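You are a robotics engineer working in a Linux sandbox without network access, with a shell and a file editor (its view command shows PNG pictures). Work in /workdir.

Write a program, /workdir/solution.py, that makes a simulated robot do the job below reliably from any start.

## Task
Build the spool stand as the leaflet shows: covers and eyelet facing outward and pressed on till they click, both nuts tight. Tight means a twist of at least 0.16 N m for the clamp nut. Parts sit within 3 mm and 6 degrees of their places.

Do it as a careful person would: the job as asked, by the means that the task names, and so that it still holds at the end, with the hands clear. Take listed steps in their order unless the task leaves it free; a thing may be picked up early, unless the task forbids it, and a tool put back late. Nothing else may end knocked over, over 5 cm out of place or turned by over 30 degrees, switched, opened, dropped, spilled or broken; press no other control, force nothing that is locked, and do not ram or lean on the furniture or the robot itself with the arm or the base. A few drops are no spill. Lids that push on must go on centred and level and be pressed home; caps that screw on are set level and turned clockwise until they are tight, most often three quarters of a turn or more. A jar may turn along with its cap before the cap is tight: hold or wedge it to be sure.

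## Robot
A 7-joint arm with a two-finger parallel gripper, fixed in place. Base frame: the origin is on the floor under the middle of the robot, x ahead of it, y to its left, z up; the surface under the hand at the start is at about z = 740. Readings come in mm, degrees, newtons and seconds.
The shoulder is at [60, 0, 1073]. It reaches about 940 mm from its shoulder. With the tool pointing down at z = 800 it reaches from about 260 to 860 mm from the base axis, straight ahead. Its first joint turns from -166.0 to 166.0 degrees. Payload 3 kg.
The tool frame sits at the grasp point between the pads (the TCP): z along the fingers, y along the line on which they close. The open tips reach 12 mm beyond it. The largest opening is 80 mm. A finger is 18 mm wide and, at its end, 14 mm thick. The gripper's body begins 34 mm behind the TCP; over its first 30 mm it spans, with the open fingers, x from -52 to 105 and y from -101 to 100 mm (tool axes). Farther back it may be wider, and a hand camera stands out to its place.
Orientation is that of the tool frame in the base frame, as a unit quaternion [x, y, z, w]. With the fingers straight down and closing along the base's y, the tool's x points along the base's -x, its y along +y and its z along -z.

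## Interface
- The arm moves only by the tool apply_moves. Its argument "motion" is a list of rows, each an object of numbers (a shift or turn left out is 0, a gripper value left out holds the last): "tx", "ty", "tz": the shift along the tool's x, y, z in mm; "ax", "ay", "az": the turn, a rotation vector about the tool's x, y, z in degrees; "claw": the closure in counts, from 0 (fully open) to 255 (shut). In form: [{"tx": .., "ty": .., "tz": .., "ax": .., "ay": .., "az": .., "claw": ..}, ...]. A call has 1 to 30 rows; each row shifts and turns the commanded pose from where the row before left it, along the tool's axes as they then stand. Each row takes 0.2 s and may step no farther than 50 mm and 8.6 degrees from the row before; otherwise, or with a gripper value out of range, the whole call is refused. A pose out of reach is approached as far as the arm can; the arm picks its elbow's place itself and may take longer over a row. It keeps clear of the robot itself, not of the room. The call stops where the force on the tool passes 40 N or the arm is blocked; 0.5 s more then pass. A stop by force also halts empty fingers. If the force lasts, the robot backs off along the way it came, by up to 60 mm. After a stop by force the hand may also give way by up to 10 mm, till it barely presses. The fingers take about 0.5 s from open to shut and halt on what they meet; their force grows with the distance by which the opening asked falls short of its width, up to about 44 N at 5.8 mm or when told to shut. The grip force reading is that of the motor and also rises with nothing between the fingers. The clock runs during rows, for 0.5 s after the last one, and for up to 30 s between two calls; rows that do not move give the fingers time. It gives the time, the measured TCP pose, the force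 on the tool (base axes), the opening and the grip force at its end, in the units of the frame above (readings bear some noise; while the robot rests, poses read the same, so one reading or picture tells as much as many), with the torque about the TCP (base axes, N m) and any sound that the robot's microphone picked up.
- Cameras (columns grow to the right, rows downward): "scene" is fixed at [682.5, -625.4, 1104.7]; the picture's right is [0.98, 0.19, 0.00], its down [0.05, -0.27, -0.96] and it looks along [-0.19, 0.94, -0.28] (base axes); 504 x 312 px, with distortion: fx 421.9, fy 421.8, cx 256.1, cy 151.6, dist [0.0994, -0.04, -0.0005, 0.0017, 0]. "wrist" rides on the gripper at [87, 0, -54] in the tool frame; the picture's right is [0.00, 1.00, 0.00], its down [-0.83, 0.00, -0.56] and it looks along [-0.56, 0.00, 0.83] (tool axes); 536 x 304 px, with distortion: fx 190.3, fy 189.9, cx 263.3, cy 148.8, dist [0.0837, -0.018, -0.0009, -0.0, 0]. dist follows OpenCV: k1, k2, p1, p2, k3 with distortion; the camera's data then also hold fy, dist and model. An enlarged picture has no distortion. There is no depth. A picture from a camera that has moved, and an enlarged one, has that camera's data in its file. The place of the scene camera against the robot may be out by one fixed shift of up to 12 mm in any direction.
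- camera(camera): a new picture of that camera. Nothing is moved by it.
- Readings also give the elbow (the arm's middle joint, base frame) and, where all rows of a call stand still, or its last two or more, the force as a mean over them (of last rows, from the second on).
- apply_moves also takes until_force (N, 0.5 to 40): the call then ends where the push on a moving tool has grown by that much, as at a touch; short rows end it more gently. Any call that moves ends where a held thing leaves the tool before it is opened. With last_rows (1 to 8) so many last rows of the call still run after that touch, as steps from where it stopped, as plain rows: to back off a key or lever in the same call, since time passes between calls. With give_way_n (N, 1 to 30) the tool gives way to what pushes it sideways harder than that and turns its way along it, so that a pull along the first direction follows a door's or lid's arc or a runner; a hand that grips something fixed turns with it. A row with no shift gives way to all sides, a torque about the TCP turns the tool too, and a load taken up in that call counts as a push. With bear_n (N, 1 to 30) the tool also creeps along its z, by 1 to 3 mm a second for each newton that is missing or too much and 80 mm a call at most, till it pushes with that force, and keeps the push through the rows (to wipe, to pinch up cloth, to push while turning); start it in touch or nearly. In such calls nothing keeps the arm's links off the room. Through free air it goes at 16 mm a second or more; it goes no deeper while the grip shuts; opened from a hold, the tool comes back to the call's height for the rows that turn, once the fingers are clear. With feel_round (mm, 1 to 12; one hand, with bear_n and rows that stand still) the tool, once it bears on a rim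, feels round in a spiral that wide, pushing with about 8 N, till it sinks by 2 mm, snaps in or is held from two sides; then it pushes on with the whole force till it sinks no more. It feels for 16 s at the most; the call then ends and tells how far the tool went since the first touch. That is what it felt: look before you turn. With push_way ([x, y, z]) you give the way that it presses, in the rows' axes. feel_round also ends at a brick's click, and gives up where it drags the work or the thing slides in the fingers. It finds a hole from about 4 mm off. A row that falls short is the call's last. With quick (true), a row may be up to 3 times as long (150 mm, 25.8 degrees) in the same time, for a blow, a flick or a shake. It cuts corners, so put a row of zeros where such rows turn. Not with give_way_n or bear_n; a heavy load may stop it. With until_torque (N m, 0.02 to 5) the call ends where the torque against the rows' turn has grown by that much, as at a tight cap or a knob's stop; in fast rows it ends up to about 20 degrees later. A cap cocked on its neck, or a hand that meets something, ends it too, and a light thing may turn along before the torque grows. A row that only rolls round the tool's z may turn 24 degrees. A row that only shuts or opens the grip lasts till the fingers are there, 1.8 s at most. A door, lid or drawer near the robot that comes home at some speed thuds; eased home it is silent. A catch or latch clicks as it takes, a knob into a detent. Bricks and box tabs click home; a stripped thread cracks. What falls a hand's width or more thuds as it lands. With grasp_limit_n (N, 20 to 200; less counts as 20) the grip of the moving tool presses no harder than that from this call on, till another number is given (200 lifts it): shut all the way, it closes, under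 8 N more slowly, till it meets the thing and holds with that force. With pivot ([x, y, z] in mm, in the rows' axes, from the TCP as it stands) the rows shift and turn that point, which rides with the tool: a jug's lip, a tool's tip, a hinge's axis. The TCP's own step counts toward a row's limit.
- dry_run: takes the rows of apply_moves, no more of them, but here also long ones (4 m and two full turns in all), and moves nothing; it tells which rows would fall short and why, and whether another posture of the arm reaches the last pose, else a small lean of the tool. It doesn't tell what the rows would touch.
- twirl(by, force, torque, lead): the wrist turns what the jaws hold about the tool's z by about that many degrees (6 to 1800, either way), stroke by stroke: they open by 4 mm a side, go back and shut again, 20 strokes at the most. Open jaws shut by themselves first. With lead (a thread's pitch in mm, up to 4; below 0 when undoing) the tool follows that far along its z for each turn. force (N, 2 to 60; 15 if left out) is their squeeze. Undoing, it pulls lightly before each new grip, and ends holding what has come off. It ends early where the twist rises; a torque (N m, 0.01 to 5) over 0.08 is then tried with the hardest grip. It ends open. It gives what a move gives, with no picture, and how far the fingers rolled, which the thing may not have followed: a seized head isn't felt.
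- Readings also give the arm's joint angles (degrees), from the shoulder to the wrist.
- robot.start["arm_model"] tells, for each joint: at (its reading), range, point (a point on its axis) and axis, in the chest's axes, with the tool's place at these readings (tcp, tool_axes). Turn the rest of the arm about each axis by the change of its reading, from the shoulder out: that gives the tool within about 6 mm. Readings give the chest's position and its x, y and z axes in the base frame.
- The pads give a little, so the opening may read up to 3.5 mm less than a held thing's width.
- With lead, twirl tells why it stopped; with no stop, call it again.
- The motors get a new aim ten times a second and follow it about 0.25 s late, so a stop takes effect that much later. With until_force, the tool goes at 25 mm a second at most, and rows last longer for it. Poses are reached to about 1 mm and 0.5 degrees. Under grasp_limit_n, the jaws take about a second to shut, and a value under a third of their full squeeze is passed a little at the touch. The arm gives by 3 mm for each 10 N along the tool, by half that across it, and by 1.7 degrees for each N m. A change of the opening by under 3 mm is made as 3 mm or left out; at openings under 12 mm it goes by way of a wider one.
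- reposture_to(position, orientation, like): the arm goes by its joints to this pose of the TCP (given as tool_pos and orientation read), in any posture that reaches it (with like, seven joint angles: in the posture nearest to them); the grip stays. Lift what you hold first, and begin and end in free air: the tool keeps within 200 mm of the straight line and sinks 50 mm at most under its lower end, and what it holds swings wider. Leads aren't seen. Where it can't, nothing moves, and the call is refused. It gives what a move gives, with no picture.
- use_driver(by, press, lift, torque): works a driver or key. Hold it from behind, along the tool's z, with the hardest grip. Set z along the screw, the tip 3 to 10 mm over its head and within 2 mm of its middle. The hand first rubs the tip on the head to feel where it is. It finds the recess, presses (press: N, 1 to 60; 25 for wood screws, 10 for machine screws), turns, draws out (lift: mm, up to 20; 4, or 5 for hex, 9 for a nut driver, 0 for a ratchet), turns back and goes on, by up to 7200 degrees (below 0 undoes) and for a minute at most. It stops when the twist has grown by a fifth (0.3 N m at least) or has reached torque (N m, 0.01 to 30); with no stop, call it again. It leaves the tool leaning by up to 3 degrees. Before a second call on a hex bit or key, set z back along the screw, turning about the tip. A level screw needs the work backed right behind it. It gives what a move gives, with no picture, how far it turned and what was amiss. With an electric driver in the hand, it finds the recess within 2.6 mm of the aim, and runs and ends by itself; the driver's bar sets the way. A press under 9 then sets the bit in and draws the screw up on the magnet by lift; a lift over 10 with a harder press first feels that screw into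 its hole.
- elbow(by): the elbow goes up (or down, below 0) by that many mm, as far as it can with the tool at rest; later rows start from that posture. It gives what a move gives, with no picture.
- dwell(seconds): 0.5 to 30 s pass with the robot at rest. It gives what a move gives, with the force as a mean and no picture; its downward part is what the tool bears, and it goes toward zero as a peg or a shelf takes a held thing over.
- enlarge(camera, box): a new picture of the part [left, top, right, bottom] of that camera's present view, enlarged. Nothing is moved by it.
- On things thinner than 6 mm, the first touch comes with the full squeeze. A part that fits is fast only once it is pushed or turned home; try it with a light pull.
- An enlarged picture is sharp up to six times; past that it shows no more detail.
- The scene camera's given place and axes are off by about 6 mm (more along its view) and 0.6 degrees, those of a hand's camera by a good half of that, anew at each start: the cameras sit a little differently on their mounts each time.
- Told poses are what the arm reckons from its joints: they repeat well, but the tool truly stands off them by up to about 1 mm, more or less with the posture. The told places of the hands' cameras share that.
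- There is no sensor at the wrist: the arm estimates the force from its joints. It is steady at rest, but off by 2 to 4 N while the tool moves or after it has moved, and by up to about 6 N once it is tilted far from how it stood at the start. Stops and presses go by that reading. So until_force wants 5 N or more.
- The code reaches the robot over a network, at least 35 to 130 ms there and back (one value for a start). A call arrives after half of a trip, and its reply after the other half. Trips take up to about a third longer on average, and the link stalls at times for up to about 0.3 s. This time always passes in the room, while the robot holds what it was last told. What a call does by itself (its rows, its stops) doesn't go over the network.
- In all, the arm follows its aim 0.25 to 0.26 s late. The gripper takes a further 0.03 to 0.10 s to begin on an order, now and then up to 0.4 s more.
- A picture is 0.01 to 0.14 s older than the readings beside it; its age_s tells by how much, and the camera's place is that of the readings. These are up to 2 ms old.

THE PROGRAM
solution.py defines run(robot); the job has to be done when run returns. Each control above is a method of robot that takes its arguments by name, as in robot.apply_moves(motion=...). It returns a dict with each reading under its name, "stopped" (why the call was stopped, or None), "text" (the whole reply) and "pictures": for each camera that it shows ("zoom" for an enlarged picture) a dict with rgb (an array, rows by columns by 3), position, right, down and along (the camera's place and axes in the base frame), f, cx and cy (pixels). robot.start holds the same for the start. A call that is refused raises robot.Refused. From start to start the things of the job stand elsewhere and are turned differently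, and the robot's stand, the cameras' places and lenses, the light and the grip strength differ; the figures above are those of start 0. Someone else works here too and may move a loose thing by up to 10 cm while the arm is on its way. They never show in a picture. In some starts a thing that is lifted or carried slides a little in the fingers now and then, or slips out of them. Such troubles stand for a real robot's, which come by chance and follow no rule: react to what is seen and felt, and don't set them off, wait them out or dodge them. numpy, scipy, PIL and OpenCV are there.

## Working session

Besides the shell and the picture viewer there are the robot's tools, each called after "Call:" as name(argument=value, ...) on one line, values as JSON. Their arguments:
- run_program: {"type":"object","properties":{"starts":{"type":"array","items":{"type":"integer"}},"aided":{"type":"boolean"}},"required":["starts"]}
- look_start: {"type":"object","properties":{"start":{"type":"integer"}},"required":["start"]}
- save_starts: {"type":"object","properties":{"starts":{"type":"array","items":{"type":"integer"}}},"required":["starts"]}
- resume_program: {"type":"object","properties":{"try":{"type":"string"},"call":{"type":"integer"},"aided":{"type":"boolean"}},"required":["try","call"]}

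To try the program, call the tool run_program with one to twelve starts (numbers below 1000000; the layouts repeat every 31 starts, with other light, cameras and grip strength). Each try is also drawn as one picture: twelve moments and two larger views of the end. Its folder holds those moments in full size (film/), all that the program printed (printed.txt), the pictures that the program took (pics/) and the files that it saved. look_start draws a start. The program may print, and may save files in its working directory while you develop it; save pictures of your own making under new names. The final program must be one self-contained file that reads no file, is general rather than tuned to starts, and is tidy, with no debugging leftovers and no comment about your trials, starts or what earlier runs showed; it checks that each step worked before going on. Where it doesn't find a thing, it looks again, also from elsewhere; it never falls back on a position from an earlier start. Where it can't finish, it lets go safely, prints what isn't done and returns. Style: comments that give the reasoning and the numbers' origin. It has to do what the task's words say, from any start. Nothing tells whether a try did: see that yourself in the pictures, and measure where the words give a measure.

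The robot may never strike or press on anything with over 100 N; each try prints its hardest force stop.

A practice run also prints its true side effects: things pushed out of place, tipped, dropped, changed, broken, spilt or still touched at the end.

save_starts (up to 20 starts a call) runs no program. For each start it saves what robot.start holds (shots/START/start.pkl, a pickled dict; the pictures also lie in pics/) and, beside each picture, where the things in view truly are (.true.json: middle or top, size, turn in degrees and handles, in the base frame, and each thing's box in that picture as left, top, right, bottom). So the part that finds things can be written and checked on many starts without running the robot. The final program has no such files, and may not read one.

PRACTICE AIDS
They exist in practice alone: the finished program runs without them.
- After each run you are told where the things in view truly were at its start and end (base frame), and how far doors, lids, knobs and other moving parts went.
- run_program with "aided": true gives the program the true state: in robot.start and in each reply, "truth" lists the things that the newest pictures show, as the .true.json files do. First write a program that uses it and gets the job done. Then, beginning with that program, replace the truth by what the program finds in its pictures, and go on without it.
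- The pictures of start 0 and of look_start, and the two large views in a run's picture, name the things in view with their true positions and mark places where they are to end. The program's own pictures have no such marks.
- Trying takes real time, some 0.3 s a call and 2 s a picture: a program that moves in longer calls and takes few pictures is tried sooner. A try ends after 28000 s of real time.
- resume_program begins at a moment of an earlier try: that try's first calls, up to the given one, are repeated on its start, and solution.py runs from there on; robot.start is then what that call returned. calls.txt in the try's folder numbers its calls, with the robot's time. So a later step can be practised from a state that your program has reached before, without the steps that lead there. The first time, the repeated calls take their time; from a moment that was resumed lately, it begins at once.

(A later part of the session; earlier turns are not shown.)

Call:
run_program(starts=[31,32,33,34,35,36,37,38,39,40,41,42], aided=true)

```text
start 31: the program ran to its end; ended at 904 s after 694 calls; force stops 0; side effects: stand guide is still touched; picture: runs/037_start31/film.png
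truly, at the start (base frame, mm): spool stand base middle [524.0, 289.0, 767.0], turned -55.0 degrees; roller rail middle [425.0, 605.0, 756.0], turned 61.0 degrees; roller bearing middle [363.0, 364.0, 755.0], turned -46.0 degrees; roller bearing middle [325.0, 404.0, 755.0], turned -46.0 degrees; roller rail middle [833.0, 216.0, 754.0], turned -130.0 degrees; roller bearing middle [598.0, 108.0, 755.0], turned -38.0 degrees; roller bearing middle [642.0, 74.0, 755.0], turned -38.0 degrees; clamp bar middle [631.0, 4.0, 758.0], turned -38.0 degrees; filament guide middle [251.0, 391.0, 753.0], turned 44.0 degrees; rail cover middle [351.0, 478.0, 760.0], turned -46.0 degrees; clamp nut middle [429.0, 408.0, 754.0], turned -157.0 degrees; rail cover middle [712.0, 108.0, 760.0], turned -38.0 degrees; clamp nut middle [770.0, 18.0, 754.0], turned 28.0 degrees; guide eyelet middle [283.0, 343.0, 756.0], turned 71.0 degrees
truly, at the end (base frame, mm): spool stand base middle [524.0, 289.0, 767.0], turned -55.0 degrees; roller rail middle [425.0, 605.0, 756.0], turned 61.0 degrees; roller bearing middle [363.0, 364.0, 755.0], turned -46.0 degrees; roller rail middle [833.0, 216.0, 754.0], turned -130.0 degrees; roller bearing middle [598.0, 108.0, 755.0], turned -38.0 degrees; roller bearing middle [642.0, 74.0, 755.0], turned -38.0 degrees; clamp bar middle [631.0, 3.0, 758.0], turned -38.0 degrees; filament guide middle [457.0, 243.0, 777.0], turned -55.0 degrees; rail cover middle [351.0, 478.0, 760.0], turned -46.0 degrees; clamp nut middle [429.0, 408.0, 754.0], turned -157.0 degrees; rail cover middle [712.0, 108.0, 760.0], turned -38.0 degrees; clamp nut middle [770.0, 18.0, 754.0], turned 28.0 degrees; guide eyelet middle [347.0, 208.0, 748.0], turned -35.0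 degrees; stand rail board middle [336.0, 463.0, 748.0], turned -46.0 degrees; stand clamp board middle [700.0, 92.0, 748.0], turned -38.0 degrees; spool stand leaflet middle [720.0, 512.0, 873.0], turned -41.0 degrees
failed Setback("stopped in row 3: the force on the tool changed by as much as was asked; the commanded pose now lies on the row's line, as far along as the tool got")

start 32: the program ran to its end; ended at 453 s after 359 calls; force stops 0; side effects: none; picture: runs/037_start32/film.png
truly, at the start (base frame, mm): spool stand base middle [532.0, 293.0, 767.0], turned 54.0 degrees; roller rail middle [428.0, 590.0, 756.0], turned 61.0 degrees; roller bearing middle [354.0, 367.0, 755.0], turned -45.0 degrees; roller bearing middle [315.0, 406.0, 755.0], turned -45.0 degrees; roller rail middle [801.0, 153.0, 757.0], turned -12.0 degrees; roller bearing middle [613.0, 116.0, 755.0], turned -47.0 degrees; roller bearing middle [651.0, 76.0, 755.0], turned -47.0 degrees; clamp bar middle [630.0, 8.0, 758.0], turned -47.0 degrees; filament guide middle [241.0, 395.0, 753.0], turned 88.0 degrees; rail cover middle [341.0, 480.0, 760.0], turned -45.0 degrees; clamp nut middle [162.0, 440.0, 754.0], turned 7.0 degrees; rail cover middle [726.0, 98.0, 760.0], turned -47.0 degrees; clamp nut middle [708.0, 3.0, 754.0], turned 103.0 degrees; guide eyelet middle [340.0, 326.0, 756.0], turned 12.0 degrees; stand clamp board middle [711.0, 85.0, 748.0], turned -47.0 degrees; stand rail board middle [326.0, 466.0, 748.0], turned -45.0 degrees
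truly, at the end (base frame, mm): spool stand base middle [532.0, 293.0, 767.0], turned 54.0 degrees; roller rail middle [428.0, 590.0, 756.0], turned 61.0 degrees; roller bearing middle [354.0, 367.0, 755.0], turned -45.0 degrees; roller bearing middle [315.0, 406.0, 755.0], turned -45.0 degrees; roller rail middle [801.0, 153.0, 757.0], turned -12.0 degrees; roller bearing middle [613.0, 116.0, 755.0], turned -47.0 degrees; roller bearing middle [651.0, 76.0, 755.0], turned -47.0 degrees; clamp bar middle [630.0, 8.0, 758.0], turned -47.0 degrees; filament guide middle [598.0, 245.0, 777.0], turned 53.0 degrees; rail cover middle [341.0, 480.0, 760.0], turned -45.0 degrees; clamp nut middle [162.0, 440.0, 754.0], turned 7.0 degrees; rail cover middle [726.0, 98.0, 760.0], turned -47.0 degrees; clamp nut middle [708.0, 3.0, 754.0], turned 103.0 degrees; guide eyelet middle [631.0, 207.0, 747.0], turned 94.0 degrees; stand clamp board middle [711.0, 85.0, 748.0], turned -47.0 degrees; spool stand leaflet middle [742.0, 518.0, 873.0], turned -39.0 degrees
failed Setback('gave up')

start 33: the program ran to its end; ended at 818 s after 605 calls; force stops 0; side effects: stand eyelet is still touched; picture: runs/037_start33/film.png
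truly, at the start (base frame, mm): spool stand base middle [548.0, 478.0, 767.0], turned -39.0 degrees; roller rail middle [424.0, 712.0, 757.0], turned 129.0 degrees; roller bearing middle [394.0, 544.0, 755.0], turned -46.0 degrees; roller bearing middle [356.0, 584.0, 755.0], turned -46.0 degrees; roller rail middle [846.0, 352.0, 757.0], turned -71.0 degrees; roller bearing middle [644.0, 330.0, 755.0], turned -58.0 degrees; roller bearing middle [673.0, 283.0, 755.0], turned -58.0 degrees; clamp bar middle [639.0, 221.0, 758.0], turned -58.0 degrees; filament guide middle [264.0, 575.0, 753.0], turned 161.0 degrees; rail cover middle [383.0, 657.0, 760.0], turned -46.0 degrees; clamp nut middle [374.0, 783.0, 754.0], turned -118.0 degrees; rail cover middle [752.0, 291.0, 760.0], turned -58.0 degrees; clamp nut middle [797.0, 185.0, 754.0], turned -140.0 degrees; guide eyelet middle [328.0, 606.0, 756.0], turned 39.0 degrees; stand clamp board middle [734.0, 280.0, 748.0], turned -58.0 degrees; stand rail board middle [368.0, 643.0, 748.0], turned -46.0 degrees
truly, at the end (base frame, mm): spool stand base middle [547.0, 477.0, 767.0], turned -39.0 degrees; roller rail middle [424.0, 712.0, 757.0], turned 129.0 degrees; roller bearing middle [394.0, 544.0, 755.0], turned -47.0 degrees; roller bearing middle [356.0, 584.0, 755.0], turned -47.0 degrees; roller rail middle [846.0, 353.0, 757.0], turned -71.0 degrees; roller bearing middle [645.0, 330.0, 755.0], turned -58.0 degrees; roller bearing middle [674.0, 284.0, 755.0], turned -58.0 degrees; clamp bar middle [640.0, 221.0, 758.0], turned -58.0 degrees; filament guide middle [456.0, 512.0, 751.0], turned 92.0 degrees; rail cover middle [383.0, 657.0, 760.0], turned -47.0 degrees; clamp nut middle [374.0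, 783.0, 754.0], turned -118.0 degrees; rail cover middle [752.0, 291.0, 760.0], turned -58.0 degrees; clamp nut middle [797.0, 185.0, 754.0], turned -140.0 degrees; guide eyelet middle [485.0, 401.0, 834.0], turned -37.0 degrees; stand rail board middle [368.0, 644.0, 748.0], turned -47.0 degrees; stand clamp board middle [735.0, 281.0, 748.0], turned -58.0 degrees
failed Setback('gave up')

start 34: the program ran to its end; ended at 970 s after 671 calls; force stops 0; side effects: none; picture: runs/037_start34/film.png
truly, at the start (base frame, mm): spool stand base middle [539.0, 340.0, 767.0], turned 131.0 degrees; roller rail middle [471.0, 696.0, 749.0], turned -126.0 degrees; roller bearing middle [374.0, 449.0, 755.0], turned -35.0 degrees; roller bearing middle [329.0, 481.0, 755.0], turned -35.0 degrees; roller rail middle [837.0, 242.0, 754.0], turned 75.0 degrees; roller bearing middle [597.0, 155.0, 755.0], turned -45.0 degrees; roller bearing middle [636.0, 116.0, 755.0], turned -45.0 degrees; clamp bar middle [616.0, 47.0, 758.0], turned -45.0 degrees; filament guide middle [277.0, 425.0, 753.0], turned -80.0 degrees; rail cover middle [342.0, 559.0, 760.0], turned -35.0 degrees; clamp nut middle [309.0, 523.0, 754.0], turned -77.0 degrees; rail cover middle [710.0, 140.0, 760.0], turned -45.0 degrees; clamp nut middle [736.0, 46.0, 754.0], turned -7.0 degrees; guide eyelet middle [409.0, 504.0, 756.0], turned 100.0 degrees; stand clamp board middle [696.0, 126.0, 748.0], turned -45.0 degrees
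truly, at the end (base frame, mm): spool stand base middle [547.0, 347.0, 767.0], turned 131.0 degrees; roller rail middle [471.0, 696.0, 749.0], turned -126.0 degrees; roller bearing middle [364.0, 457.0, 755.0], turned -35.0 degrees; roller bearing middle [319.0, 488.0, 755.0], turned -35.0 degrees; roller rail middle [837.0, 242.0, 754.0], turned 75.0 degrees; roller bearing middle [597.0, 155.0, 755.0], turned -45.0 degrees; roller bearing middle [636.0, 116.0, 755.0], turned -45.0 degrees; clamp bar middle [616.0, 47.0, 758.0], turned -45.0 degrees; filament guide middle [430.0, 474.0, 752.0], turned 101.0 degrees; rail cover middle [332.0, 565.0, 760.0], turned -35.0 degrees; clamp nut middle [299.0, 529.0, 754.0], turned -76.0 degrees; rail cover middle [710.0, 140.0, 760.0], turned -45.0 degrees; clamp nut middle [736.0, 46.0, 754.0], turned -7.0 degrees; guide eyelet middle [472.0, 516.0, 748.0], turned 62.0 degrees; stand rail board middle [318.0, 549.0, 748.0], turned -35.0 degrees; spool stand leaflet middle [742.0, 560.0, 873.0], turned -49.0 degrees
failed Setback('gave up')

start 35: the program ran to its end; ended at 544 s after 398 calls; force stops 1, the hardest at 40 N; side effects: stand guide is still touched; picture: runs/037_start35/film.png
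truly, at the start (base frame, mm): spool stand base middle [562.0, 380.0, 767.0], turned -36.0 degrees; roller rail middle [447.0, 661.0, 757.0], turned 117.0 degrees; roller bearing middle [396.0, 464.0, 755.0], turned -48.0 degrees; roller bearing middle [359.0, 504.0, 755.0], turned -48.0 degrees; roller rail middle [897.0, 301.0, 756.0], turned -101.0 degrees; roller bearing middle [692.0, 215.0, 755.0], turned -47.0 degrees; roller bearing middle [729.0, 175.0, 755.0], turned -47.0 degrees; clamp bar middle [708.0, 107.0, 758.0], turned -47.0 degrees; filament guide middle [229.0, 514.0, 753.0], turned 122.0 degrees; rail cover middle [387.0, 578.0, 760.0], turned -48.0 degrees; clamp nut middle [303.0, 535.0, 754.0], turned -142.0 degrees; rail cover middle [804.0, 198.0, 760.0], turned -47.0 degrees; clamp nut middle [737.0, 127.0, 754.0], turned -147.0 degrees; guide eyelet middle [456.0, 516.0, 756.0], turned 2.0 degrees; stand rail board middle [372.0, 564.0, 748.0], turned -48.0 degrees
truly, at the end (base frame, mm): spool stand base middle [562.0, 380.0, 767.0], turned -36.0 degrees; roller rail middle [447.0, 661.0, 757.0], turned 117.0 degrees; roller bearing middle [396.0, 464.0, 755.0], turned -48.0 degrees; roller bearing middle [359.0, 504.0, 755.0], turned -48.0 degrees; roller rail middle [897.0, 301.0, 756.0], turned -101.0 degrees; roller bearing middle [692.0, 215.0, 755.0], turned -47.0 degrees; roller bearing middle [729.0, 175.0, 755.0], turned -47.0 degrees; clamp bar middle [708.0, 107.0, 758.0], turned -47.0 degrees; filament guide middle [514.0, 314.0, 777.0], turned -36.0 degrees; rail cover middle [387.0, 578.0, 760.0], turned -48.0 degrees; rail cover middle [804.0, 198.0, 760.0], turned -47.0 degrees; clamp nut middle [737.0, 127.0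, 754.0], turned -147.0 degrees; guide eyelet middle [465.0, 190.0, 751.0], turned -79.0 degrees; stand rail board middle [372.0, 564.0, 748.0], turned -48.0 degrees; stand clamp board middle [790.0, 184.0, 748.0], turned -47.0 degrees; spool stand leaflet middle [732.0, 658.0, 873.0], turned -36.0 degrees
failed Setback("stopped in row 3: the force on the tool changed by as much as was asked; the commanded pose now lies on the row's line, as far along as the tool got")

start 36: the program ran to its end; ended at 445 s after 316 calls; force stops 0; side effects: stand guide is still touched; picture: runs/037_start36/film.png
truly, at the start (base frame, mm): spool stand base middle [569.0, 380.0, 767.0], turned -43.0 degrees; roller rail middle [477.0, 725.0, 754.0], turned -88.0 degrees; roller bearing middle [373.0, 483.0, 755.0], turned -53.0 degrees; roller bearing middle [340.0, 526.0, 755.0], turned -53.0 degrees; roller rail middle [850.0, 269.0, 757.0], turned 161.0 degrees; roller bearing middle [659.0, 241.0, 755.0], turned -48.0 degrees; roller bearing middle [696.0, 201.0, 755.0], turned -48.0 degrees; clamp bar middle [674.0, 133.0, 758.0], turned -48.0 degrees; filament guide middle [252.0, 481.0, 753.0], turned -147.0 degrees; rail cover middle [374.0, 597.0, 760.0], turned -53.0 degrees; clamp nut middle [426.0, 524.0, 754.0], turned -156.0 degrees; rail cover middle [771.0, 222.0, 760.0], turned -48.0 degrees; clamp nut middle [814.0, 111.0, 754.0], turned 120.0 degrees; guide eyelet middle [313.0, 486.0, 756.0], turned 24.0 degrees
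truly, at the end (base frame, mm): spool stand base middle [569.0, 380.0, 767.0], turned -42.0 degrees; roller rail middle [477.0, 725.0, 754.0], turned -89.0 degrees; roller bearing middle [373.0, 483.0, 755.0], turned -53.0 degrees; roller bearing middle [340.0, 526.0, 755.0], turned -53.0 degrees; roller rail middle [850.0, 269.0, 757.0], turned 161.0 degrees; roller bearing middle [659.0, 241.0, 755.0], turned -48.0 degrees; roller bearing middle [696.0, 201.0, 755.0], turned -48.0 degrees; clamp bar middle [674.0, 133.0, 758.0], turned -48.0 degrees; filament guide middle [514.0, 320.0, 777.0], turned -43.0 degrees; rail cover middle [374.0, 597.0, 760.0], turned -53.0 degrees; clamp nut middle [426.0, 524.0, 754.0], turned -156.0 degrees; rail cover middle [771.0, 222.0, 760.0], turned -48.0 degrees; clamp nut middle [814.0, 111.0, 754.0], turned 120.0 degrees; guide eyelet middle [497.0, 300.0, 757.0], turned 127.0 degrees; stand clamp board middle [756.0, 209.0, 748.0], turned -48.0 degrees; stand rail board middle [358.0, 585.0, 748.0], turned -53.0 degrees
failed Setback("stopped in row 3: the force on the tool changed by as much as was asked; the commanded pose now lies on the row's line, as far along as the tool got")

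start 37: the program ran to its end; ended at 483 s after 365 calls; force stops 0; side effects: none; picture: runs/037_start37/film.png
truly, at the start (base frame, mm): spool stand base middle [633.0, 393.0, 767.0], turned -131.0 degrees; roller rail middle [495.0, 629.0, 757.0], turned -44.0 degrees; roller bearing middle [458.0, 461.0, 755.0], turned -44.0 degrees; roller bearing middle [419.0, 499.0, 755.0], turned -44.0 degrees; roller rail middle [894.0, 263.0, 757.0], turned -48.0 degrees; roller bearing middle [725.0, 230.0, 755.0], turned -48.0 degrees; roller bearing middle [762.0, 189.0, 755.0], turned -48.0 degrees; clamp bar middle [740.0, 122.0, 758.0], turned -48.0 degrees; filament guide middle [342.0, 520.0, 753.0], turned -7.0 degrees; rail cover middle [442.0, 574.0, 760.0], turned -44.0 degrees; clamp nut middle [505.0, 508.0, 754.0], turned -92.0 degrees; rail cover middle [837.0, 211.0, 760.0], turned -48.0 degrees; clamp nut middle [833.0, 48.0, 754.0], turned -117.0 degrees; guide eyelet middle [399.0, 540.0, 756.0], turned 25.0 degrees; stand rail board middle [428.0, 559.0, 748.0], turned -44.0 degrees
truly, at the end (base frame, mm): spool stand base middle [633.0, 393.0, 767.0], turned -131.0 degrees; roller rail middle [495.0, 629.0, 757.0], turned -44.0 degrees; roller bearing middle [458.0, 461.0, 755.0], turned -44.0 degrees; roller bearing middle [419.0, 499.0, 755.0], turned -44.0 degrees; roller rail middle [894.0, 263.0, 757.0], turned -48.0 degrees; roller bearing middle [725.0, 230.0, 755.0], turned -48.0 degrees; roller bearing middle [762.0, 189.0, 755.0], turned -48.0 degrees; clamp bar middle [740.0, 122.0, 758.0], turned -48.0 degrees; filament guide middle [571.0, 447.0, 777.0], turned -130.0 degrees; rail cover middle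 [442.0, 574.0, 760.0], turned -44.0 degrees; clamp nut middle [505.0, 508.0, 754.0], turned -92.0 degrees; rail cover middle [837.0, 211.0, 760.0], turned -48.0 degrees; clamp nut middle [833.0, 48.0, 754.0], turned -117.0 degrees; guide eyelet middle [548.0, 465.0, 747.0], turned 19.0 degrees; stand rail board middle [428.0, 559.0, 748.0], turned -44.0 degrees; spool stand leaflet middle [836.0, 601.0, 873.0], turned -39.0 degrees
failed Setback('gave up')

start 38: the program ran to its end; ended at 406 s after 257 calls; force stops 0; side effects: stand guide is still touched; picture: runs/037_start38/film.png
truly, at the start (base frame, mm): spool stand base middle [503.0, 353.0, 767.0], turned -38.0 degrees; roller rail middle [411.0, 671.0, 757.0], turned -45.0 degrees; roller bearing middle [372.0, 449.0, 755.0], turned -44.0 degrees; roller bearing middle [333.0, 487.0, 755.0], turned -44.0 degrees; roller rail middle [808.0, 282.0, 755.0], turned 48.0 degrees; roller bearing middle [596.0, 157.0, 755.0], turned -36.0 degrees; roller bearing middle [640.0, 124.0, 755.0], turned -36.0 degrees; clamp bar middle [632.0, 54.0, 758.0], turned -36.0 degrees; filament guide middle [221.0, 470.0, 753.0], turned 54.0 degrees; rail cover middle [357.0, 562.0, 760.0], turned -44.0 degrees; clamp nut middle [286.0, 533.0, 754.0], turned -44.0 degrees; rail cover middle [710.0, 161.0, 760.0], turned -36.0 degrees; clamp nut middle [642.0, 226.0, 754.0], turned 133.0 degrees; guide eyelet middle [322.0, 439.0, 756.0], turned 48.0 degrees; stand clamp board middle [698.0, 144.0, 748.0], turned -36.0 degrees
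truly, at the end (base frame, mm): spool stand base middle [503.0, 353.0, 767.0], turned -38.0 degrees; roller rail middle [411.0, 671.0, 757.0], turned -45.0 degrees; roller bearing middle [372.0, 449.0, 755.0], turned -44.0 degrees; roller bearing middle [333.0, 488.0, 755.0], turned -44.0 degrees; roller rail middle [808.0, 282.0, 755.0], turned 48.0 degrees; roller bearing middle [596.0, 157.0, 755.0], turned -36.0 degrees; roller bearing middle [640.0, 124.0, 755.0], turned -36.0 degrees; clamp bar middle [632.0, 54.0, 758.0], turned -36.0 degrees; filament guide middle [453.0, 289.0, 777.0], turned -38.0 degrees; rail cover middle [357.0, 562.0, 760.0], turned -44.0 degrees; clamp nut middle [286.0, 533.0, 754.0], turned -44.0 degrees; rail cover middle [710.0, 161.0, 760.0], turned -36.0 degrees; clamp nut middle [642.0, 226.0, 754.0], turned 133.0 degrees; guide eyelet middle [448.0, 281.0, 793.0], turned 143.0 degrees; stand clamp board middle [698.0, 144.0, 748.0], turned -36.0 degrees; stand rail board middle [343.0, 548.0, 748.0], turned -44.0 degrees
failed Setback("stopped in row 3: the force on the tool changed by as much as was asked; the commanded pose now lies on the row's line, as far along as the tool got")

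start 39: the program ran to its end; ended at 976 s after 738 calls; force stops 0; side effects: none; picture: runs/037_start39/film.png
truly, at the start (base frame, mm): spool stand base middle [474.0, 293.0, 767.0], turned 127.0 degrees; roller rail middle [392.0, 644.0, 754.0], turned 85.0 degrees; roller bearing middle [306.0, 401.0, 755.0], turned -49.0 degrees; roller bearing middle [270.0, 443.0, 755.0], turned -49.0 degrees; roller rail middle [727.0, 184.0, 757.0], turned -43.0 degrees; roller bearing middle [560.0, 138.0, 755.0], turned -43.0 degrees; roller bearing middle [601.0, 100.0, 755.0], turned -43.0 degrees; clamp bar middle [584.0, 31.0, 758.0], turned -43.0 degrees; filament guide middle [199.0, 442.0, 753.0], turned 178.0 degrees; rail cover middle [301.0, 515.0, 760.0], turned -49.0 degrees; clamp nut middle [245.0, 476.0, 754.0], turned 175.0 degrees; rail cover middle [674.0, 128.0, 760.0], turned -43.0 degrees; clamp nut middle [722.0, 23.0, 754.0], turned -120.0 degrees; guide eyelet middle [219.0, 375.0, 756.0], turned 5.0 degrees; stand clamp board middle [660.0, 113.0, 748.0], turned -43.0 degrees
truly, at the end (base frame, mm): spool stand base middle [474.0, 293.0, 767.0], turned 127.0 degrees; roller rail middle [392.0, 644.0, 754.0], turned 85.0 degrees; roller bearing middle [306.0, 401.0, 755.0], turned -49.0 degrees; roller bearing middle [270.0, 443.0, 755.0], turned -49.0 degrees; roller rail middle [727.0, 184.0, 757.0], turned -43.0 degrees; roller bearing middle [560.0, 138.0, 755.0], turned -43.0 degrees; roller bearing middle [601.0, 100.0, 755.0], turned -43.0 degrees; clamp bar middle [584.0, 31.0, 758.0], turned -43.0 degrees; filament guide middle [541.0, 342.0, 777.0], turned 127.0 degrees; rail cover middle [301.0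, 515.0, 760.0], turned -49.0 degrees; clamp nut middle [245.0, 476.0, 754.0], turned 175.0 degrees; rail cover middle [674.0, 128.0, 760.0], turned -43.0 degrees; clamp nut middle [722.0, 23.0, 754.0], turned -120.0 degrees; guide eyelet middle [700.0, 391.0, 747.0], turned 7.0 degrees; spool stand leaflet middle [713.0, 550.0, 873.0], turned -51.0 degrees; stand clamp board middle [660.0, 113.0, 748.0], turned -43.0 degrees
failed Setback('gave up')

start 40: the program ran to its end; ended at 1206 s after 1376 calls; force stops 0; side effects: stand eyelet on the floor; picture: runs/037_start40/film.png
truly, at the start (base frame, mm): spool stand base middle [615.0, 302.0, 767.0], turned -30.0 degrees; roller rail middle [475.0, 545.0, 757.0], turned -42.0 degrees; roller bearing middle [443.0, 375.0, 755.0], turned -42.0 degrees; roller bearing middle [402.0, 412.0, 755.0], turned -42.0 degrees; roller rail middle [907.0, 165.0, 757.0], turned -61.0 degrees; roller bearing middle [712.0, 149.0, 755.0], turned -52.0 degrees; roller bearing middle [745.0, 105.0, 755.0], turned -52.0 degrees; clamp bar middle [718.0, 40.0, 758.0], turned -52.0 degrees; filament guide middle [491.0, 427.0, 753.0], turned -23.0 degrees; rail cover middle [423.0, 488.0, 760.0], turned -42.0 degrees; clamp nut middle [362.0, 439.0, 754.0], turned -21.0 degrees; rail cover middle [822.0, 121.0, 760.0], turned -52.0 degrees; clamp nut middle [888.0, 23.0, 754.0], turned 69.0 degrees; guide eyelet middle [366.0, 371.0, 756.0], turned -28.0 degrees; stand rail board middle [409.0, 473.0, 748.0], turned -42.0 degrees; teal t-shirt middle [282.0, 744.0, 784.0], its own corners (two of the hem, then the upper outer ends) [[354.0, 683.0, 743.0], [261.0, 738.0, 742.0], [430.0, 778.0, 752.0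], [289.0, 653.0, 741.0]], the middle of its top edge [227.0, 845.0, 745.0], 12% lying open
truly, at the end (base frame, mm): spool stand base middle [615.0, 302.0, 767.0], turned -30.0 degrees; roller rail middle [475.0, 545.0, 757.0], turned -42.0 degrees; roller bearing middle [443.0, 375.0, 755.0], turned -42.0 degrees; roller bearing middle [402.0, 412.0, 755.0], turned -42.0 degrees; roller rail middle [907.0, 165.0, 757.0], turned -61.0 degrees; roller bearing middle [712.0, 149.0, 755.0], turned -52.0 degrees; roller bearing middle [745.0, 105.0, 755.0], turned -52.0 degrees; clamp bar middle [718.0, 40.0, 758.0], turned -52.0 degrees; filament guide middle [574.0, 231.0, 777.0], turned -31.0 degrees; rail cover middle [423.0, 488.0, 760.0], turned -42.0 degrees; clamp nut middle [362.0, 439.0, 754.0], turned -21.0 degrees; rail cover middle [822.0, 121.0, 760.0], turned -52.0 degrees; clamp nut middle [888.0, 23.0, 754.0], turned 69.0 degrees; stand clamp board middle [806.0, 108.0, 748.0], turned -52.0 degrees
failed Setback('gave up')

start 41: the program ran to its end; ended at 661 s after 498 calls; force stops 0; side effects: none; picture: runs/037_start41/film.png
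truly, at the start (base frame, mm): spool stand base middle [573.0, 336.0, 767.0], turned -129.0 degrees; roller rail middle [400.0, 534.0, 757.0], turned -45.0 degrees; roller bearing middle [359.0, 366.0, 755.0], turned -45.0 degrees; roller bearing middle [320.0, 405.0, 755.0], turned -45.0 degrees; roller rail middle [782.0, 145.0, 757.0], turned -43.0 degrees; roller bearing middle [616.0, 99.0, 755.0], turned -43.0 degrees; roller bearing middle [656.0, 62.0, 755.0], turned -43.0 degrees; clamp bar middle [639.0, -8.0, 758.0], turned -43.0 degrees; filament guide middle [247.0, 391.0, 753.0], turned 45.0 degrees; rail cover middle [345.0, 480.0, 760.0], turned -45.0 degrees; clamp nut middle [274.0, 451.0, 754.0], turned -45.0 degrees; rail cover middle [730.0, 89.0, 760.0], turned -43.0 degrees; clamp nut middle [740.0, 14.0, 754.0], turned 172.0 degrees; guide eyelet middle [243.0, 348.0, 756.0], turned 43.0 degrees
truly, at the end (base frame, mm): spool stand base middle [573.0, 336.0, 767.0], turned -129.0 degrees; roller rail middle [400.0, 534.0, 757.0], turned -45.0 degrees; roller bearing middle [359.0, 367.0, 755.0], turned -45.0 degrees; roller bearing middle [320.0, 405.0, 755.0], turned -45.0 degrees; roller rail middle [782.0, 145.0, 757.0], turned -43.0 degrees; roller bearing middle [616.0, 99.0, 755.0], turned -43.0 degrees; roller bearing middle [656.0, 62.0, 755.0], turned -43.0 degrees; clamp bar middle [639.0, -8.0, 758.0], turned -43.0 degrees; filament guide middle [509.0, 387.0, 777.0], turned -129.0 degrees; rail cover middle [345.0, 480.0, 760.0], turned -45.0 degrees; clamp nut middle [274.0, 451.0, 754.0], turned -45.0 degrees; rail cover middle [730.0, 89.0, 760.0], turned -43.0 degrees; clamp nut middle [740.0, 14.0, 754.0], turned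 172.0 degrees; guide eyelet middle [468.0, 382.0, 747.0], turned -68.0 degrees; stand rail board middle [331.0, 466.0, 748.0], turned -45.0 degrees; spool stand leaflet middle [729.0, 533.0, 873.0], turned -47.0 degrees
failed Setback('gave up')

start 42: the program ran to its end; ended at 1432 s after 1127 calls; force stops 0; side effects: stand eyelet is still touched; picture: runs/037_start42/film.png
truly, at the start (base frame, mm): spool stand base middle [549.0, 438.0, 767.0], turned -37.0 degrees; roller rail middle [393.0, 715.0, 757.0], turned 174.0 degrees; roller bearing middle [321.0, 503.0, 755.0], turned -52.0 degrees; roller bearing middle [287.0, 546.0, 755.0], turned -52.0 degrees; roller rail middle [764.0, 285.0, 757.0], turned -41.0 degrees; roller bearing middle [600.0, 232.0, 755.0], turned -41.0 degrees; roller bearing middle [642.0, 196.0, 755.0], turned -41.0 degrees; clamp bar middle [628.0, 126.0, 758.0], turned -41.0 degrees; filament guide middle [252.0, 498.0, 753.0], turned 76.0 degrees; rail cover middle [320.0, 617.0, 760.0], turned -52.0 degrees; clamp nut middle [375.0, 519.0, 754.0], turned -143.0 degrees; rail cover middle [714.0, 227.0, 760.0], turned -41.0 degrees; clamp nut middle [755.0, 144.0, 754.0], turned 164.0 degrees; guide eyelet middle [276.0, 592.0, 756.0], turned -56.0 degrees; stand rail board middle [305.0, 605.0, 748.0], turned -52.0 degrees
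truly, at the end (base frame, mm): spool stand base middle [549.0, 438.0, 767.0], turned -37.0 degrees; roller rail middle [393.0, 715.0, 757.0], turned 174.0 degrees; roller bearing middle [321.0, 503.0, 755.0], turned -52.0 degrees; roller bearing middle [287.0, 547.0, 755.0], turned -52.0 degrees; roller rail middle [764.0, 285.0, 757.0], turned -41.0 degrees; roller bearing middle [600.0, 232.0, 755.0], turned -41.0 degrees; roller bearing middle [642.0, 196.0, 755.0], turned -41.0 degrees; clamp bar middle [628.0, 126.0, 758.0], turned -41.0 degrees; filament guide middle [499.0, 372.0, 777.0], turned -37.0 degrees; rail cover middle [321.0, 618.0, 760.0], turned -52.0 degrees; clamp nut middle [376.0, 519.0, 754.0], turned -143.0 degrees; rail cover middle [714.0, 227.0, 760.0], turned -41.0 degrees; clamp nut middle [755.0, 144.0, 754.0], turned 164.0 degrees; guide eyelet middle [487.0, 356.0, 823.0], turned 142.0 degrees; stand clamp board middle [701.0, 211.0, 748.0], turned -41.0 degrees; stand rail board middle [305.0, 605.0, 748.0], turned -52.0 degrees
done 15
```

```bash
cd /workdir/runs; for d in 037_start*; do grep -h -E "TRIAL|RIM" $d/log.txt | cut -d' ' -f3- | sed "s/^/${d#037_start} /" | cut -c1-150; done | sort -k3,3 -s
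```

```text
31 TRIAL 0 True [0.4 -0.3] -0.2 0.6 -1.8 load [-0.1 -0.5 -0.2] [6.6 -0.4 17.0] 88 87) [8.5 0.7 16.0] 91 90) [8.5 0.7 16.0] 91 90)
31 RIM 0 2.0 3.9
31 TRIAL 0 True [0.3 -0.1] -0.0 3.7 -2.3 load [-0.2 -0.1 0] [7.9 -0.1 16.0] 88 87) [10.1 -0.4 16.0] 90 90) [9.3 0.1 16.0] 90 90)
31 TRIAL 0 True [0.5 -0.1] -0.1 3.2 -1.2 load [-0.7 0.3 0.7] [6.6 -0.3 17.0] 88 86) [10.1 -0.4 16.0] 90 90) [10.1 -0.4 16.0] 90 90)
32 TRIAL 0 False [0.3 0.2] -0.6 2.2 -1.8 load [-0.1 -0.2 -0.1] [9.3 0.1 17.0] 88 87) [47.7 -11.2 -30.0] 90 89) [47.7 -11.2 -30.0] 90 90)
33 TRIAL 0 True [-0.2 0] 0.6 4.0 -1.6 load [-0.3 0.3 1.8] [7.1 0.0 16.0] 87 87) [9.9 -0.3 16.0] 90 90) [9.9 -0.3 16.0] 90 90)
33 RIM 0 4.6 4.8
33 RIM 0 5.6 4.3
34 TRIAL 0 True [0 0.5] -0.2 1.6 -2.1 load [-0.3 1.2 0.1] [6.4 0.4 17.0] 87 87) [9.9 -0.1 16.0] 90 90) [10.7 -0.8 16.0] 90 90)
34 TRIAL 0 True [0 0.6] 0.4 4.2 -2.1 load [-1.5 0.9 -1.2] [7.1 -0.3 17.0] 89 87) [7.8 -1.0 16.0] 88 88) [7.8 0.4 16.0] 90 90)
36 TRIAL 0 True [-0.2 0.1] -0.7 1.8 -1.7 load [0.1 0.4 -0.4] [7.8 -0.3 17.0] 88 88) [9.2 -0.3 16.0] 90 90) [9.2 -0.3 16.0] 90 90)
37 TRIAL 0 False [0.4 0.2] 0.4 3.3 -1.8 load [-0.1 -0.1 -0.2] [7.1 0.2 17.0] 87 86) [27.8 1.3 -30.0] 90 90) [27.8 1.3 -30.0] 90 90)
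39 TRIAL 0 False [0.3 -0.4] -0.4 1.2 -2.3 load [0.3 -0.2 -2.3] [7.1 0.2 17.0] 87 87) None None
39 TRIAL 0 True [-0.6 0.5] -0.4 1.9 -1.6 load [-0.1 0.1 -0.2] [7.9 -0.4 17.0] 88 87) [9.3 -0.2 16.0] 90 90) [9.3 -0.2 16.0] 90 90)
40 TRIAL 0 True [-0.2 0.2] -0.3 1.7 -1.7 load [-0.2 0.6 0.1] [7.9 -0.5 16.0] 87 87) [8.8 0.0 16.0] 90 90) [8.8 0.0 16.0] 90 90)
40 TRIAL 0 True [-0.5 0.1] -0.1 1.1 -2.3 load [0 -0.2 0.3] [7.4 0.4 16.0] 88 89) [8.8 -0.0 16.0] 90 90) [8.8 -0.0 16.0] 90 90)
41 RIM 0 3.6 3.0
41 TRIAL 0 True [0.1 -0.5] -0.3 2.6 -1.8 load [-0.2 0.3 -0.1] [7.8 -0.8 17.0] 85 86) [9.9 -0.3 16.0] 90 90) [9.9 -0.3 16.0] 90 90)
42 TRIAL 0 True [0.5 0.4] -0.4 2.2 -2.6 load [0.1 -0.1 -0.2] [7.1 -0.1 16.0] 90 89) [8.5 -0.3 16.0] 90 90) [8.5 -0.3 16.0] 90 90)
42 TRIAL 0 True [-0.1 -0.3] 0.3 3.1 -2.5 load [0.2 -0.3 0.2] [7.9 0.5 16.0] 88 89) [8.5 -0.2 16.0] 90 90) [8.5 -0.2 16.0] 90 90)
42 TRIAL 0 True [0.5 -0.5] -0.3 1.0 -1.8 load [0 0 -0.1] [7.9 0.6 17.0] 87 88) [7.9 0.6 16.0] 90 90) [7.9 0.6 16.0] 90 90)
42 TRIAL 0 True [0.2 0.1] -0.6 1.1 -1.7 load [-0.1 -0.1 -0.2] [7.9 0.6 17.0] 89 88) [9.3 0.4 16.0] 90 89) [9.3 0.4 16.0] 90 90)
31 TRIAL 1 True [0.1 0.4] 0.7 0.8 -0.7 load [-0.2 0 0.2] [7.1 0.4 17.0] 88 86) [9.3 0.1 16.0] 90 89) [8.7 -0.7 16.0] 90 90)
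31 TRIAL 1 True [0.2 -0.4] 1.3 0.2 -1.3 load [0 -0.2 0] [6.5 -0.4 16.0] 88 87) [10.1 -0.4 16.0] 91 90) [10.1 -0.4 16.0] 91 90)
33 TRIAL 1 True [0.6 0.2] 1.1 -0.7 -1.1 load [0 0 0.1] [7.8 -0.7 17.0] 88 86) [9.3 0.5 16.0] 90 89) [9.3 0.5 16.0] 90 90)
34 TRIAL 1 True [-0.6 0.5] 2.0 5.0 -2.0 load [-4.1 0 3.7] [10.0 -0.2 17.0] 88 80) [9.9 -0.2 16.0] 90 90) [9.2 0.5 16.0] 90 90)
34 TRIAL 1 True [-0.5 -0.2] 0.8 0.3 -0.8 load [0 0 0] [7.1 -0.3 17.0] 87 86) [9.9 -0.2 16.0] 90 90) [9.2 -0.9 16.0] 90 90)
35 TRIAL 1 True [-0.1 -0.1] 2.0 3.0 -2.0 load [-1 -0.2 2.9] [7.1 -0.3 16.0] 88 88) [7.9 0.3 16.0] 90 90) [7.9 0.3 16.0] 90 90)
39 TRIAL 1 False [0.2 -0.5] -0.0 1.4 0.0 load [-0.6 0.2 1] [7.1 0.2 17.0] 87 85) [66.6 -6.0 -30.0] 90 89) [66.6 -6.0 -30.0] 90 90)
39 TRIAL 1 False [0.2 0] 0.9 1.2 -0.9 load [-0.4 -0.9 0.6] [5.7 -0.0 17.0] 87 85) [69.0 -13.0 -30.0] 90 89) [68.4 -13.8 -30.0] 90 90)
40 TRIAL 1 True [-0.4 0.5] 1.2 -0.2 -1.2 load [-0.2 0.2 -0.4] [7.9 -0.5 16.0] 91 89) [8.8 0.0 16.0] 91 90) [8.8 0.0 16.0] 91 90)
40 TRIAL 1 False [-0.5 -0.4] 0.4 0.6 -0.4 load [-2.3 -0.7 3.5] [6.5 -0.1 16.0] 89 86) [-24.3 -80.9 -768.0] 80 89) [-123.3 -113.1 -770.0] 90 90)
41 RIM 1 5.8 3.4
41 TRIAL 1 False [0.1 0.3] 1.7 3.4 -1.7 load [-3 0 2.7] [6.4 -0.6 17.0] 87 83) [28.4 30.0 -30.0] 90 89) [27.6 29.4 -30.0] 90 90)
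42 TRIAL 1 True [-0.4 -0.3] 0.8 0.2 -0.8 load [0.7 -0.2 1.1] [7.1 -0.1 16.0] 88 87) [9.3 0.3 16.0] 90 90) [9.3 0.3 16.0] 90 90)
42 TRIAL 1 False [-0.5 0] 0.4 2.1 -0.4 load [-2.3 0.9 2.1] [7.1 -0.1 16.0] 90 86) [134.9 -15.0 -30.0] 90 89) [134.9 -15.0 -30.0] 90 90)
42 TRIAL 1 True [-0.4 -0.5] 1.0 2.8 -1.0 load [-1.7 -0.3 3.3] [7.1 -0.0 16.0] 88 86) [10.7 0.2 16.0] 90 90) [10.7 0.2 16.0] 91 90)
42 TRIAL 1 True [0.1 0.1] 0.9 -0.3 -0.9 load [-0.3 -1.1 -0.4] [6.5 0.7 17.0] 88 87) [9.9 -0.4 16.0] 90 90) [9.9 -0.4 16.0] 90 90)
31 TRIAL 2 True [-0.5 -0.1] 2.6 3.7 -2.6 load [-3.4 -0.4 5.8] [9.9 0.9 17.0] 88 82) [8.7 -0.7 16.0] 90 90) [8.7 -0.7 16.0] 90 90)
31 TRIAL 2 True [-0.5 0.4] 2.9 3.6 -2.9 load [-3.6 -0.5 5.4] [10.1 -0.4 16.0] 88 81) [8.7 -0.7 16.0] 90 90) [8.7 -0.7 16.0] 90 90)
32 RIM 2 3.9 3.1
32 TRIAL 2 True [-0.3 0.6] 1.7 2.0 -1.7 load [-1.9 -0.6 1.6] [7.9 0.3 16.0] 88 86) [10.1 0.7 16.0] 90 90) [10.1 0.7 16.0] 90 90)
33 TRIAL 2 True [0.2 0.2] 1.2 1.1 -1.2 load [-1 0.1 1] [6.4 -0.6 17.0] 87 85) [9.9 -0.2 16.0] 90 90) [9.9 -0.2 16.0] 90 89)
34 TRIAL 2 True [0.1 0.5] 1.8 0.3 -1.8 load [0.1 -0.2 -0.1] [7.8 0.4 17.0] 89 86) [9.2 0.5 16.0] 90 90) [7.8 0.4 16.0] 89 88)
34 TRIAL 2 True [0.2 -0.3] 1.4 -0.6 -1.4 load [-0.1 -0.1 -0.3] [7.1 -0.3 17.0] 89 86) [9.9 -0.2 16.0] 91 91) [9.9 -0.2 16.0] 91 91)
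35 TRIAL 2 True [0.5 0.1] 1.9 -0.2 -1.9 load [0.3 -0.1 -0.2] [7.9 0.3 17.0] 89 86) [8.5 -0.5 16.0] 90 90) [8.5 -0.5 16.0] 90 90)
36 TRIAL 2 True [-0.1 0] 1.7 -0.4 -1.7 load [0.2 -0.1 -0.1] [7.8 -0.3 16.0] 88 87) [8.5 0.4 16.0] 90 89) [8.5 0.4 16.0] 90 90)
37 TRIAL 2 False [0.2 0.4] 1.8 -0.2 -1.8 load [0.1 0.1 -0.2] [7.1 0.2 17.0] 87 87) [55.5 46.2 -22.0] 90 90) [55.5 46.2 -22.0] 90 90)
38 TRIAL 2 True [0.4 -0.4] 1.4 -0.3 -1.4 load [-0.1 -0.1 0] [7.1 -0.0 17.0] 88 87) [9.9 -0.4 16.0] 91 90) [9.9 -0.4 16.0] 91 90)
39 TRIAL 2 True [0.3 -0.5] 1.8 -0.6 -1.8 load [0.3 0 0.3] [6.5 -0.6 17.0] 88 87) [10.7 0.0 16.0] 90 90) [9.9 0.6 16.0] 90 90)
39 TRIAL 2 False [0 -0.4] 1.7 0.6 -1.7 load [-0.2 0.1 0] [7.3 -1.2 16.0] 88 87) [155.1 -56.3 -30.0] 90 90) [155.1 -56.3 -30.0] 90 90)
40 TRIAL 2 False [0.5 0.5] 1.5 1.8 -1.5 load [-0.1 0.1 0] [7.4 0.4 16.0] 87 86) [110.1 -21.0 -30.0] 90 90) [110.1 -21.0 -30.0] 90 90)
40 RIM 2 3.4 3.9
40 TRIAL 2 True [0.3 0.3] 2.2 1.7 -2.2 load [-0.2 0.1 -0.1] [7.4 0.4 16.0] 87 87) [9.6 0.5 16.0] 91 90) [9.6 0.5 16.0] 91 90)
42 TRIAL 2 False [-0.2 0.2] 1.9 -1.2 -1.9 load [-0.1 0 -0.3] [10.2 1.0 18.0] 89 85) [119.0 11.6 -30.0] 90 90) [119.0 11.6 -30.0] 90 90)
42 TRIAL 2 True [0 -0.4] 1.5 0.7 -1.5 load [0 -0.1 0] [7.1 -0.0 17.0] 88 88) [7.9 0.6 16.0] 91 90) [7.9 0.6 16.0] 91 90)
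42 TRIAL 2 True [0.6 -0.6] 1.9 -0.2 -1.9 load [0 0 0] [7.9 0.6 17.0] 88 86) [9.3 0.4 16.0] 90 90) [9.3 0.4 16.0] 90 90)
42 TRIAL 2 True [0.4 0.6] 2.0 -1.6 -2.0 load [-1.1 0.6 -0.2] [8.5 -0.2 17.0] 88 88) [8.5 -0.2 16.0] 90 90) [8.5 -0.2 16.0] 90 90)
31 TRIAL 3 True [0.1 0.1] -0.5 0.9 -1.7 load [0.1 0.1 -0.1] [7.9 -0.1 17.0] 88 87) [9.9 0.9 16.0] 90 90) [9.3 0.1 16.0] 90 90)
31 TRIAL 3 True [0.6 0] -0.3 1.7 -2.0 load [0.1 -0.1 0] [7.9 -0.1 16.0] 89 88) [7.9 -0.1 16.0] 90 90) [7.9 -0.1 16.0] 90 90)
32 TRIAL 3 True [0.1 -0.1] 0.5 3.7 -1.7 load [-0.5 0.1 0.6] [7.9 0.3 17.0] 89 86) [9.3 0.1 16.0] 91 91) [10.1 0.7 16.0] 92 92)
33 RIM 3 3.2 3.5
33 TRIAL 3 False [0.1 0.1] 0.1 3.9 -2.1 load [0.7 1.1 0.1] [7.1 0.1 17.0] 88 86) None None
34 TRIAL 3 True [0.2 -0.5] -0.4 3.5 -2.2 load [0 0 -0.1] [7.1 -0.3 17.0] 90 87) [8.5 -0.3 16.0] 90 90) [8.5 -0.3 16.0] 90 90)
35 TRIAL 3 True [0.4 0.1] -0.7 1.5 -2.0 load [0 0.1 -0.3] [8.5 -0.5 17.0] 89 89) [7.9 0.3 16.0] 90 90) [7.9 0.3 16.0] 90 90)
36 TRIAL 3 True [0.2 -0.2] -0.2 -0.3 -1.9 load [0 -0.1 -0.1] [9.2 -0.3 17.0] 89 88) [8.5 0.4 16.0] 90 90) [8.5 0.4 16.0] 90 90)
37 TRIAL 3 True [0.3 -0.1] -0.6 2.0 -2.2 load [0 0 -0.2] [7.8 -0.5 17.0] 88 88) [9.9 0.0 16.0] 90 90) [8.5 0.1 16.0] 90 90)
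38 TRIAL 3 True [-0.1 0.5] -0.7 2.1 -1.3 load [-0.2 -0.1 0.3] [7.1 -0.0 17.0] 89 86) [9.3 0.5 16.0] 90 89) [9.3 0.5 16.0] 90 90)
39 TRIAL 3 True [0.3 0.3] -0.5 2.8 -1.9 load [0 0.1 -0.3] [7.9 -0.4 17.0] 87 87) [9.3 -0.2 16.0] 90 90) [9.3 -0.2 16.0] 90 90)
39 TRIAL 3 True [0.5 0.4] -0.2 1.5 -1.9 load [-0.6 -0.1 -0.9] [7.9 -0.4 17.0] 87 87) [9.3 -0.2 16.0] 90 90) [9.3 -0.2 16.0] 90 90)
40 TRIAL 3 False [0.3 0.3] 0.1 3.2 -1.7 load [-0.1 1 -0.7] [6.6 -0.1 17.0] 88 86) [111.2 34.7 -30.0] 90 90) [111.2 34.7 -30.0] 90 90)
40 TRIAL 3 True [0.5 -0.4] 0.3 3.7 -2.0 load [0 0.1 0] [7.0 -1.0 16.0] 87 87) [10.1 -0.4 16.0] 91 90) [10.1 -0.4 16.0] 91 90)
41 TRIAL 3 False [0.3 0.3] -0.2 2.3 -1.4 load [0 0 0.2] [7.1 0.0 17.0] 86 85) [94.5 8.6 -22.0] 68 90) [94.5 8.6 -22.0] 68 90)
42 TRIAL 3 True [0.3 -0.2] -0.4 0.9 -2.4 load [0 0 0] [8.5 -0.3 16.0] 88 88) [7.9 0.5 16.0] 90 90) [7.9 0.5 16.0] 90 90)
42 TRIAL 3 True [0.2 -0.1] -0.9 1.7 -1.6 load [0 0 -0.2] [7.1 -0.1 17.0] 88 88) [9.3 0.4 16.0] 90 90) [9.3 0.4 16.0] 90 90)
42 TRIAL 3 False [-0.5 0.4] 0.5 3.8 -2.3 load [-2 1 2.9] [10.1 1.0 17.0] 88 82) [34.2 35.7 -29.0] 180 90) [34.2 35.7 -29.0] 180 90)
42 TRIAL 3 True [0.3 0.2] -0.7 0.1 -1.8 load [1.1 -0.8 -0.7] [7.9 0.6 17.0] 88 88) [9.3 0.4 16.0] 90 90) [9.3 0.4 16.0] 90 90)
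```

```bash
cd /workdir/runs; for d in 037_start*; do echo "$d: $(grep -h SETBACK $d/log.txt | cut -d' ' -f2,4- | cut -c1-42 | tr '\n' '|' | cut -c1-620)"; done
```

```text
037_start31: #195 the eyelet has slid in the fingers|#254 the eyelet has slid in the fingers|#315 the eyelet has slid in the fingers|#383 the eyelet has slid in the fingers|#428 the eyelet didn't go in|#472 the eyelet has slid in the fingers|#529 the eyelet has slid in the fingers|#629 the eyelet has slid in the fingers|
037_start32: #177 the eyelet didn't go in|#210 the eyelet has slid in the fingers|#324 no way to take the eyelet|#331 no way to take the eyelet|#338 no way to take the eyelet|#345 no way to take the eyelet|#352 no way to take the eyelet|#359 no way to take the eyelet|
037_start33: #220 the eyelet has slid in the fingers|#285 the eyelet has slid in the fingers|#348 the eyelet has slid in the fingers|#396 the eyelet didn't go in|#502 the eyelet didn't go in|#568 the eyelet didn't go in|#572 the eyelet has slid in the fingers|#599 the guide isn't in its place|#602 the guide isn't in its place|#605 the guide isn't in its place|
037_start34: #246 the eyelet has slid in the fingers|#337 the eyelet has slid in the fingers|#444 the eyelet has slipped|#582 the eyelet has slipped|#609 the fingers missed the eyelet|#615 no way to take the eyelet|#635 stopped in row 2: the force on the to|#647 no way to take the eyelet|#663 stopped in row 2: the force on the to|
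037_start35: #133 can't make out the guide in the hand|
037_start36: #247 the eyelet has slid in the fingers|
037_start37: #268 the eyelet has slid in the fingers|#330 no way to take the eyelet|#337 no way to take the eyelet|#344 no way to take the eyelet|#351 no way to take the eyelet|#358 no way to take the eyelet|#365 no way to take the eyelet|
037_start38: #197 the eyelet has slid in the fingers|
037_start39: #243 the eyelet has slid in the fingers|#429 the eyelet has slid in the fingers|#499 the eyelet has slid in the fingers|#571 the eyelet has slid in the fingers|#703 no way to take the eyelet|#710 no way to take the eyelet|#717 no way to take the eyelet|#724 no way to take the eyelet|#731 no way to take the eyelet|#738 no way to take the eyelet|
037_start40: #409 the eyelet has slid in the fingers|#456 the eyelet didn't go in|#492 the eyelet has slid in the fingers|#559 the eyelet has slid in the fingers|#776 no eyelet in sight|#896 no eyelet in sight|#1016 no eyelet in sight|#1136 no eyelet in sight|#1256 no eyelet in sight|#1376 no eyelet in sight|
037_start41: #254 the eyelet didn't go in|#298 the eyelet has slid in the fingers|#326 the eyelet has slid in the fingers|#373 the eyelet didn't go in|#463 no way to take the eyelet|#470 no way to take the eyelet|#477 no way to take the eyelet|#484 no way to take the eyelet|#491 no way to take the eyelet|#498 no way to take the eyelet|
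037_start42: #243 the eyelet has slid in the fingers|#421 the eyelet has slid in the fingers|#606 the eyelet has slid in the fingers|#771 the eyelet has slid in the fingers|#836 the eyelet has slid in the fingers|#896 the eyelet has slid in the fingers|#1005 the eyelet has slid in the fingers|#1070 the eyelet has slid in the fingers|
```

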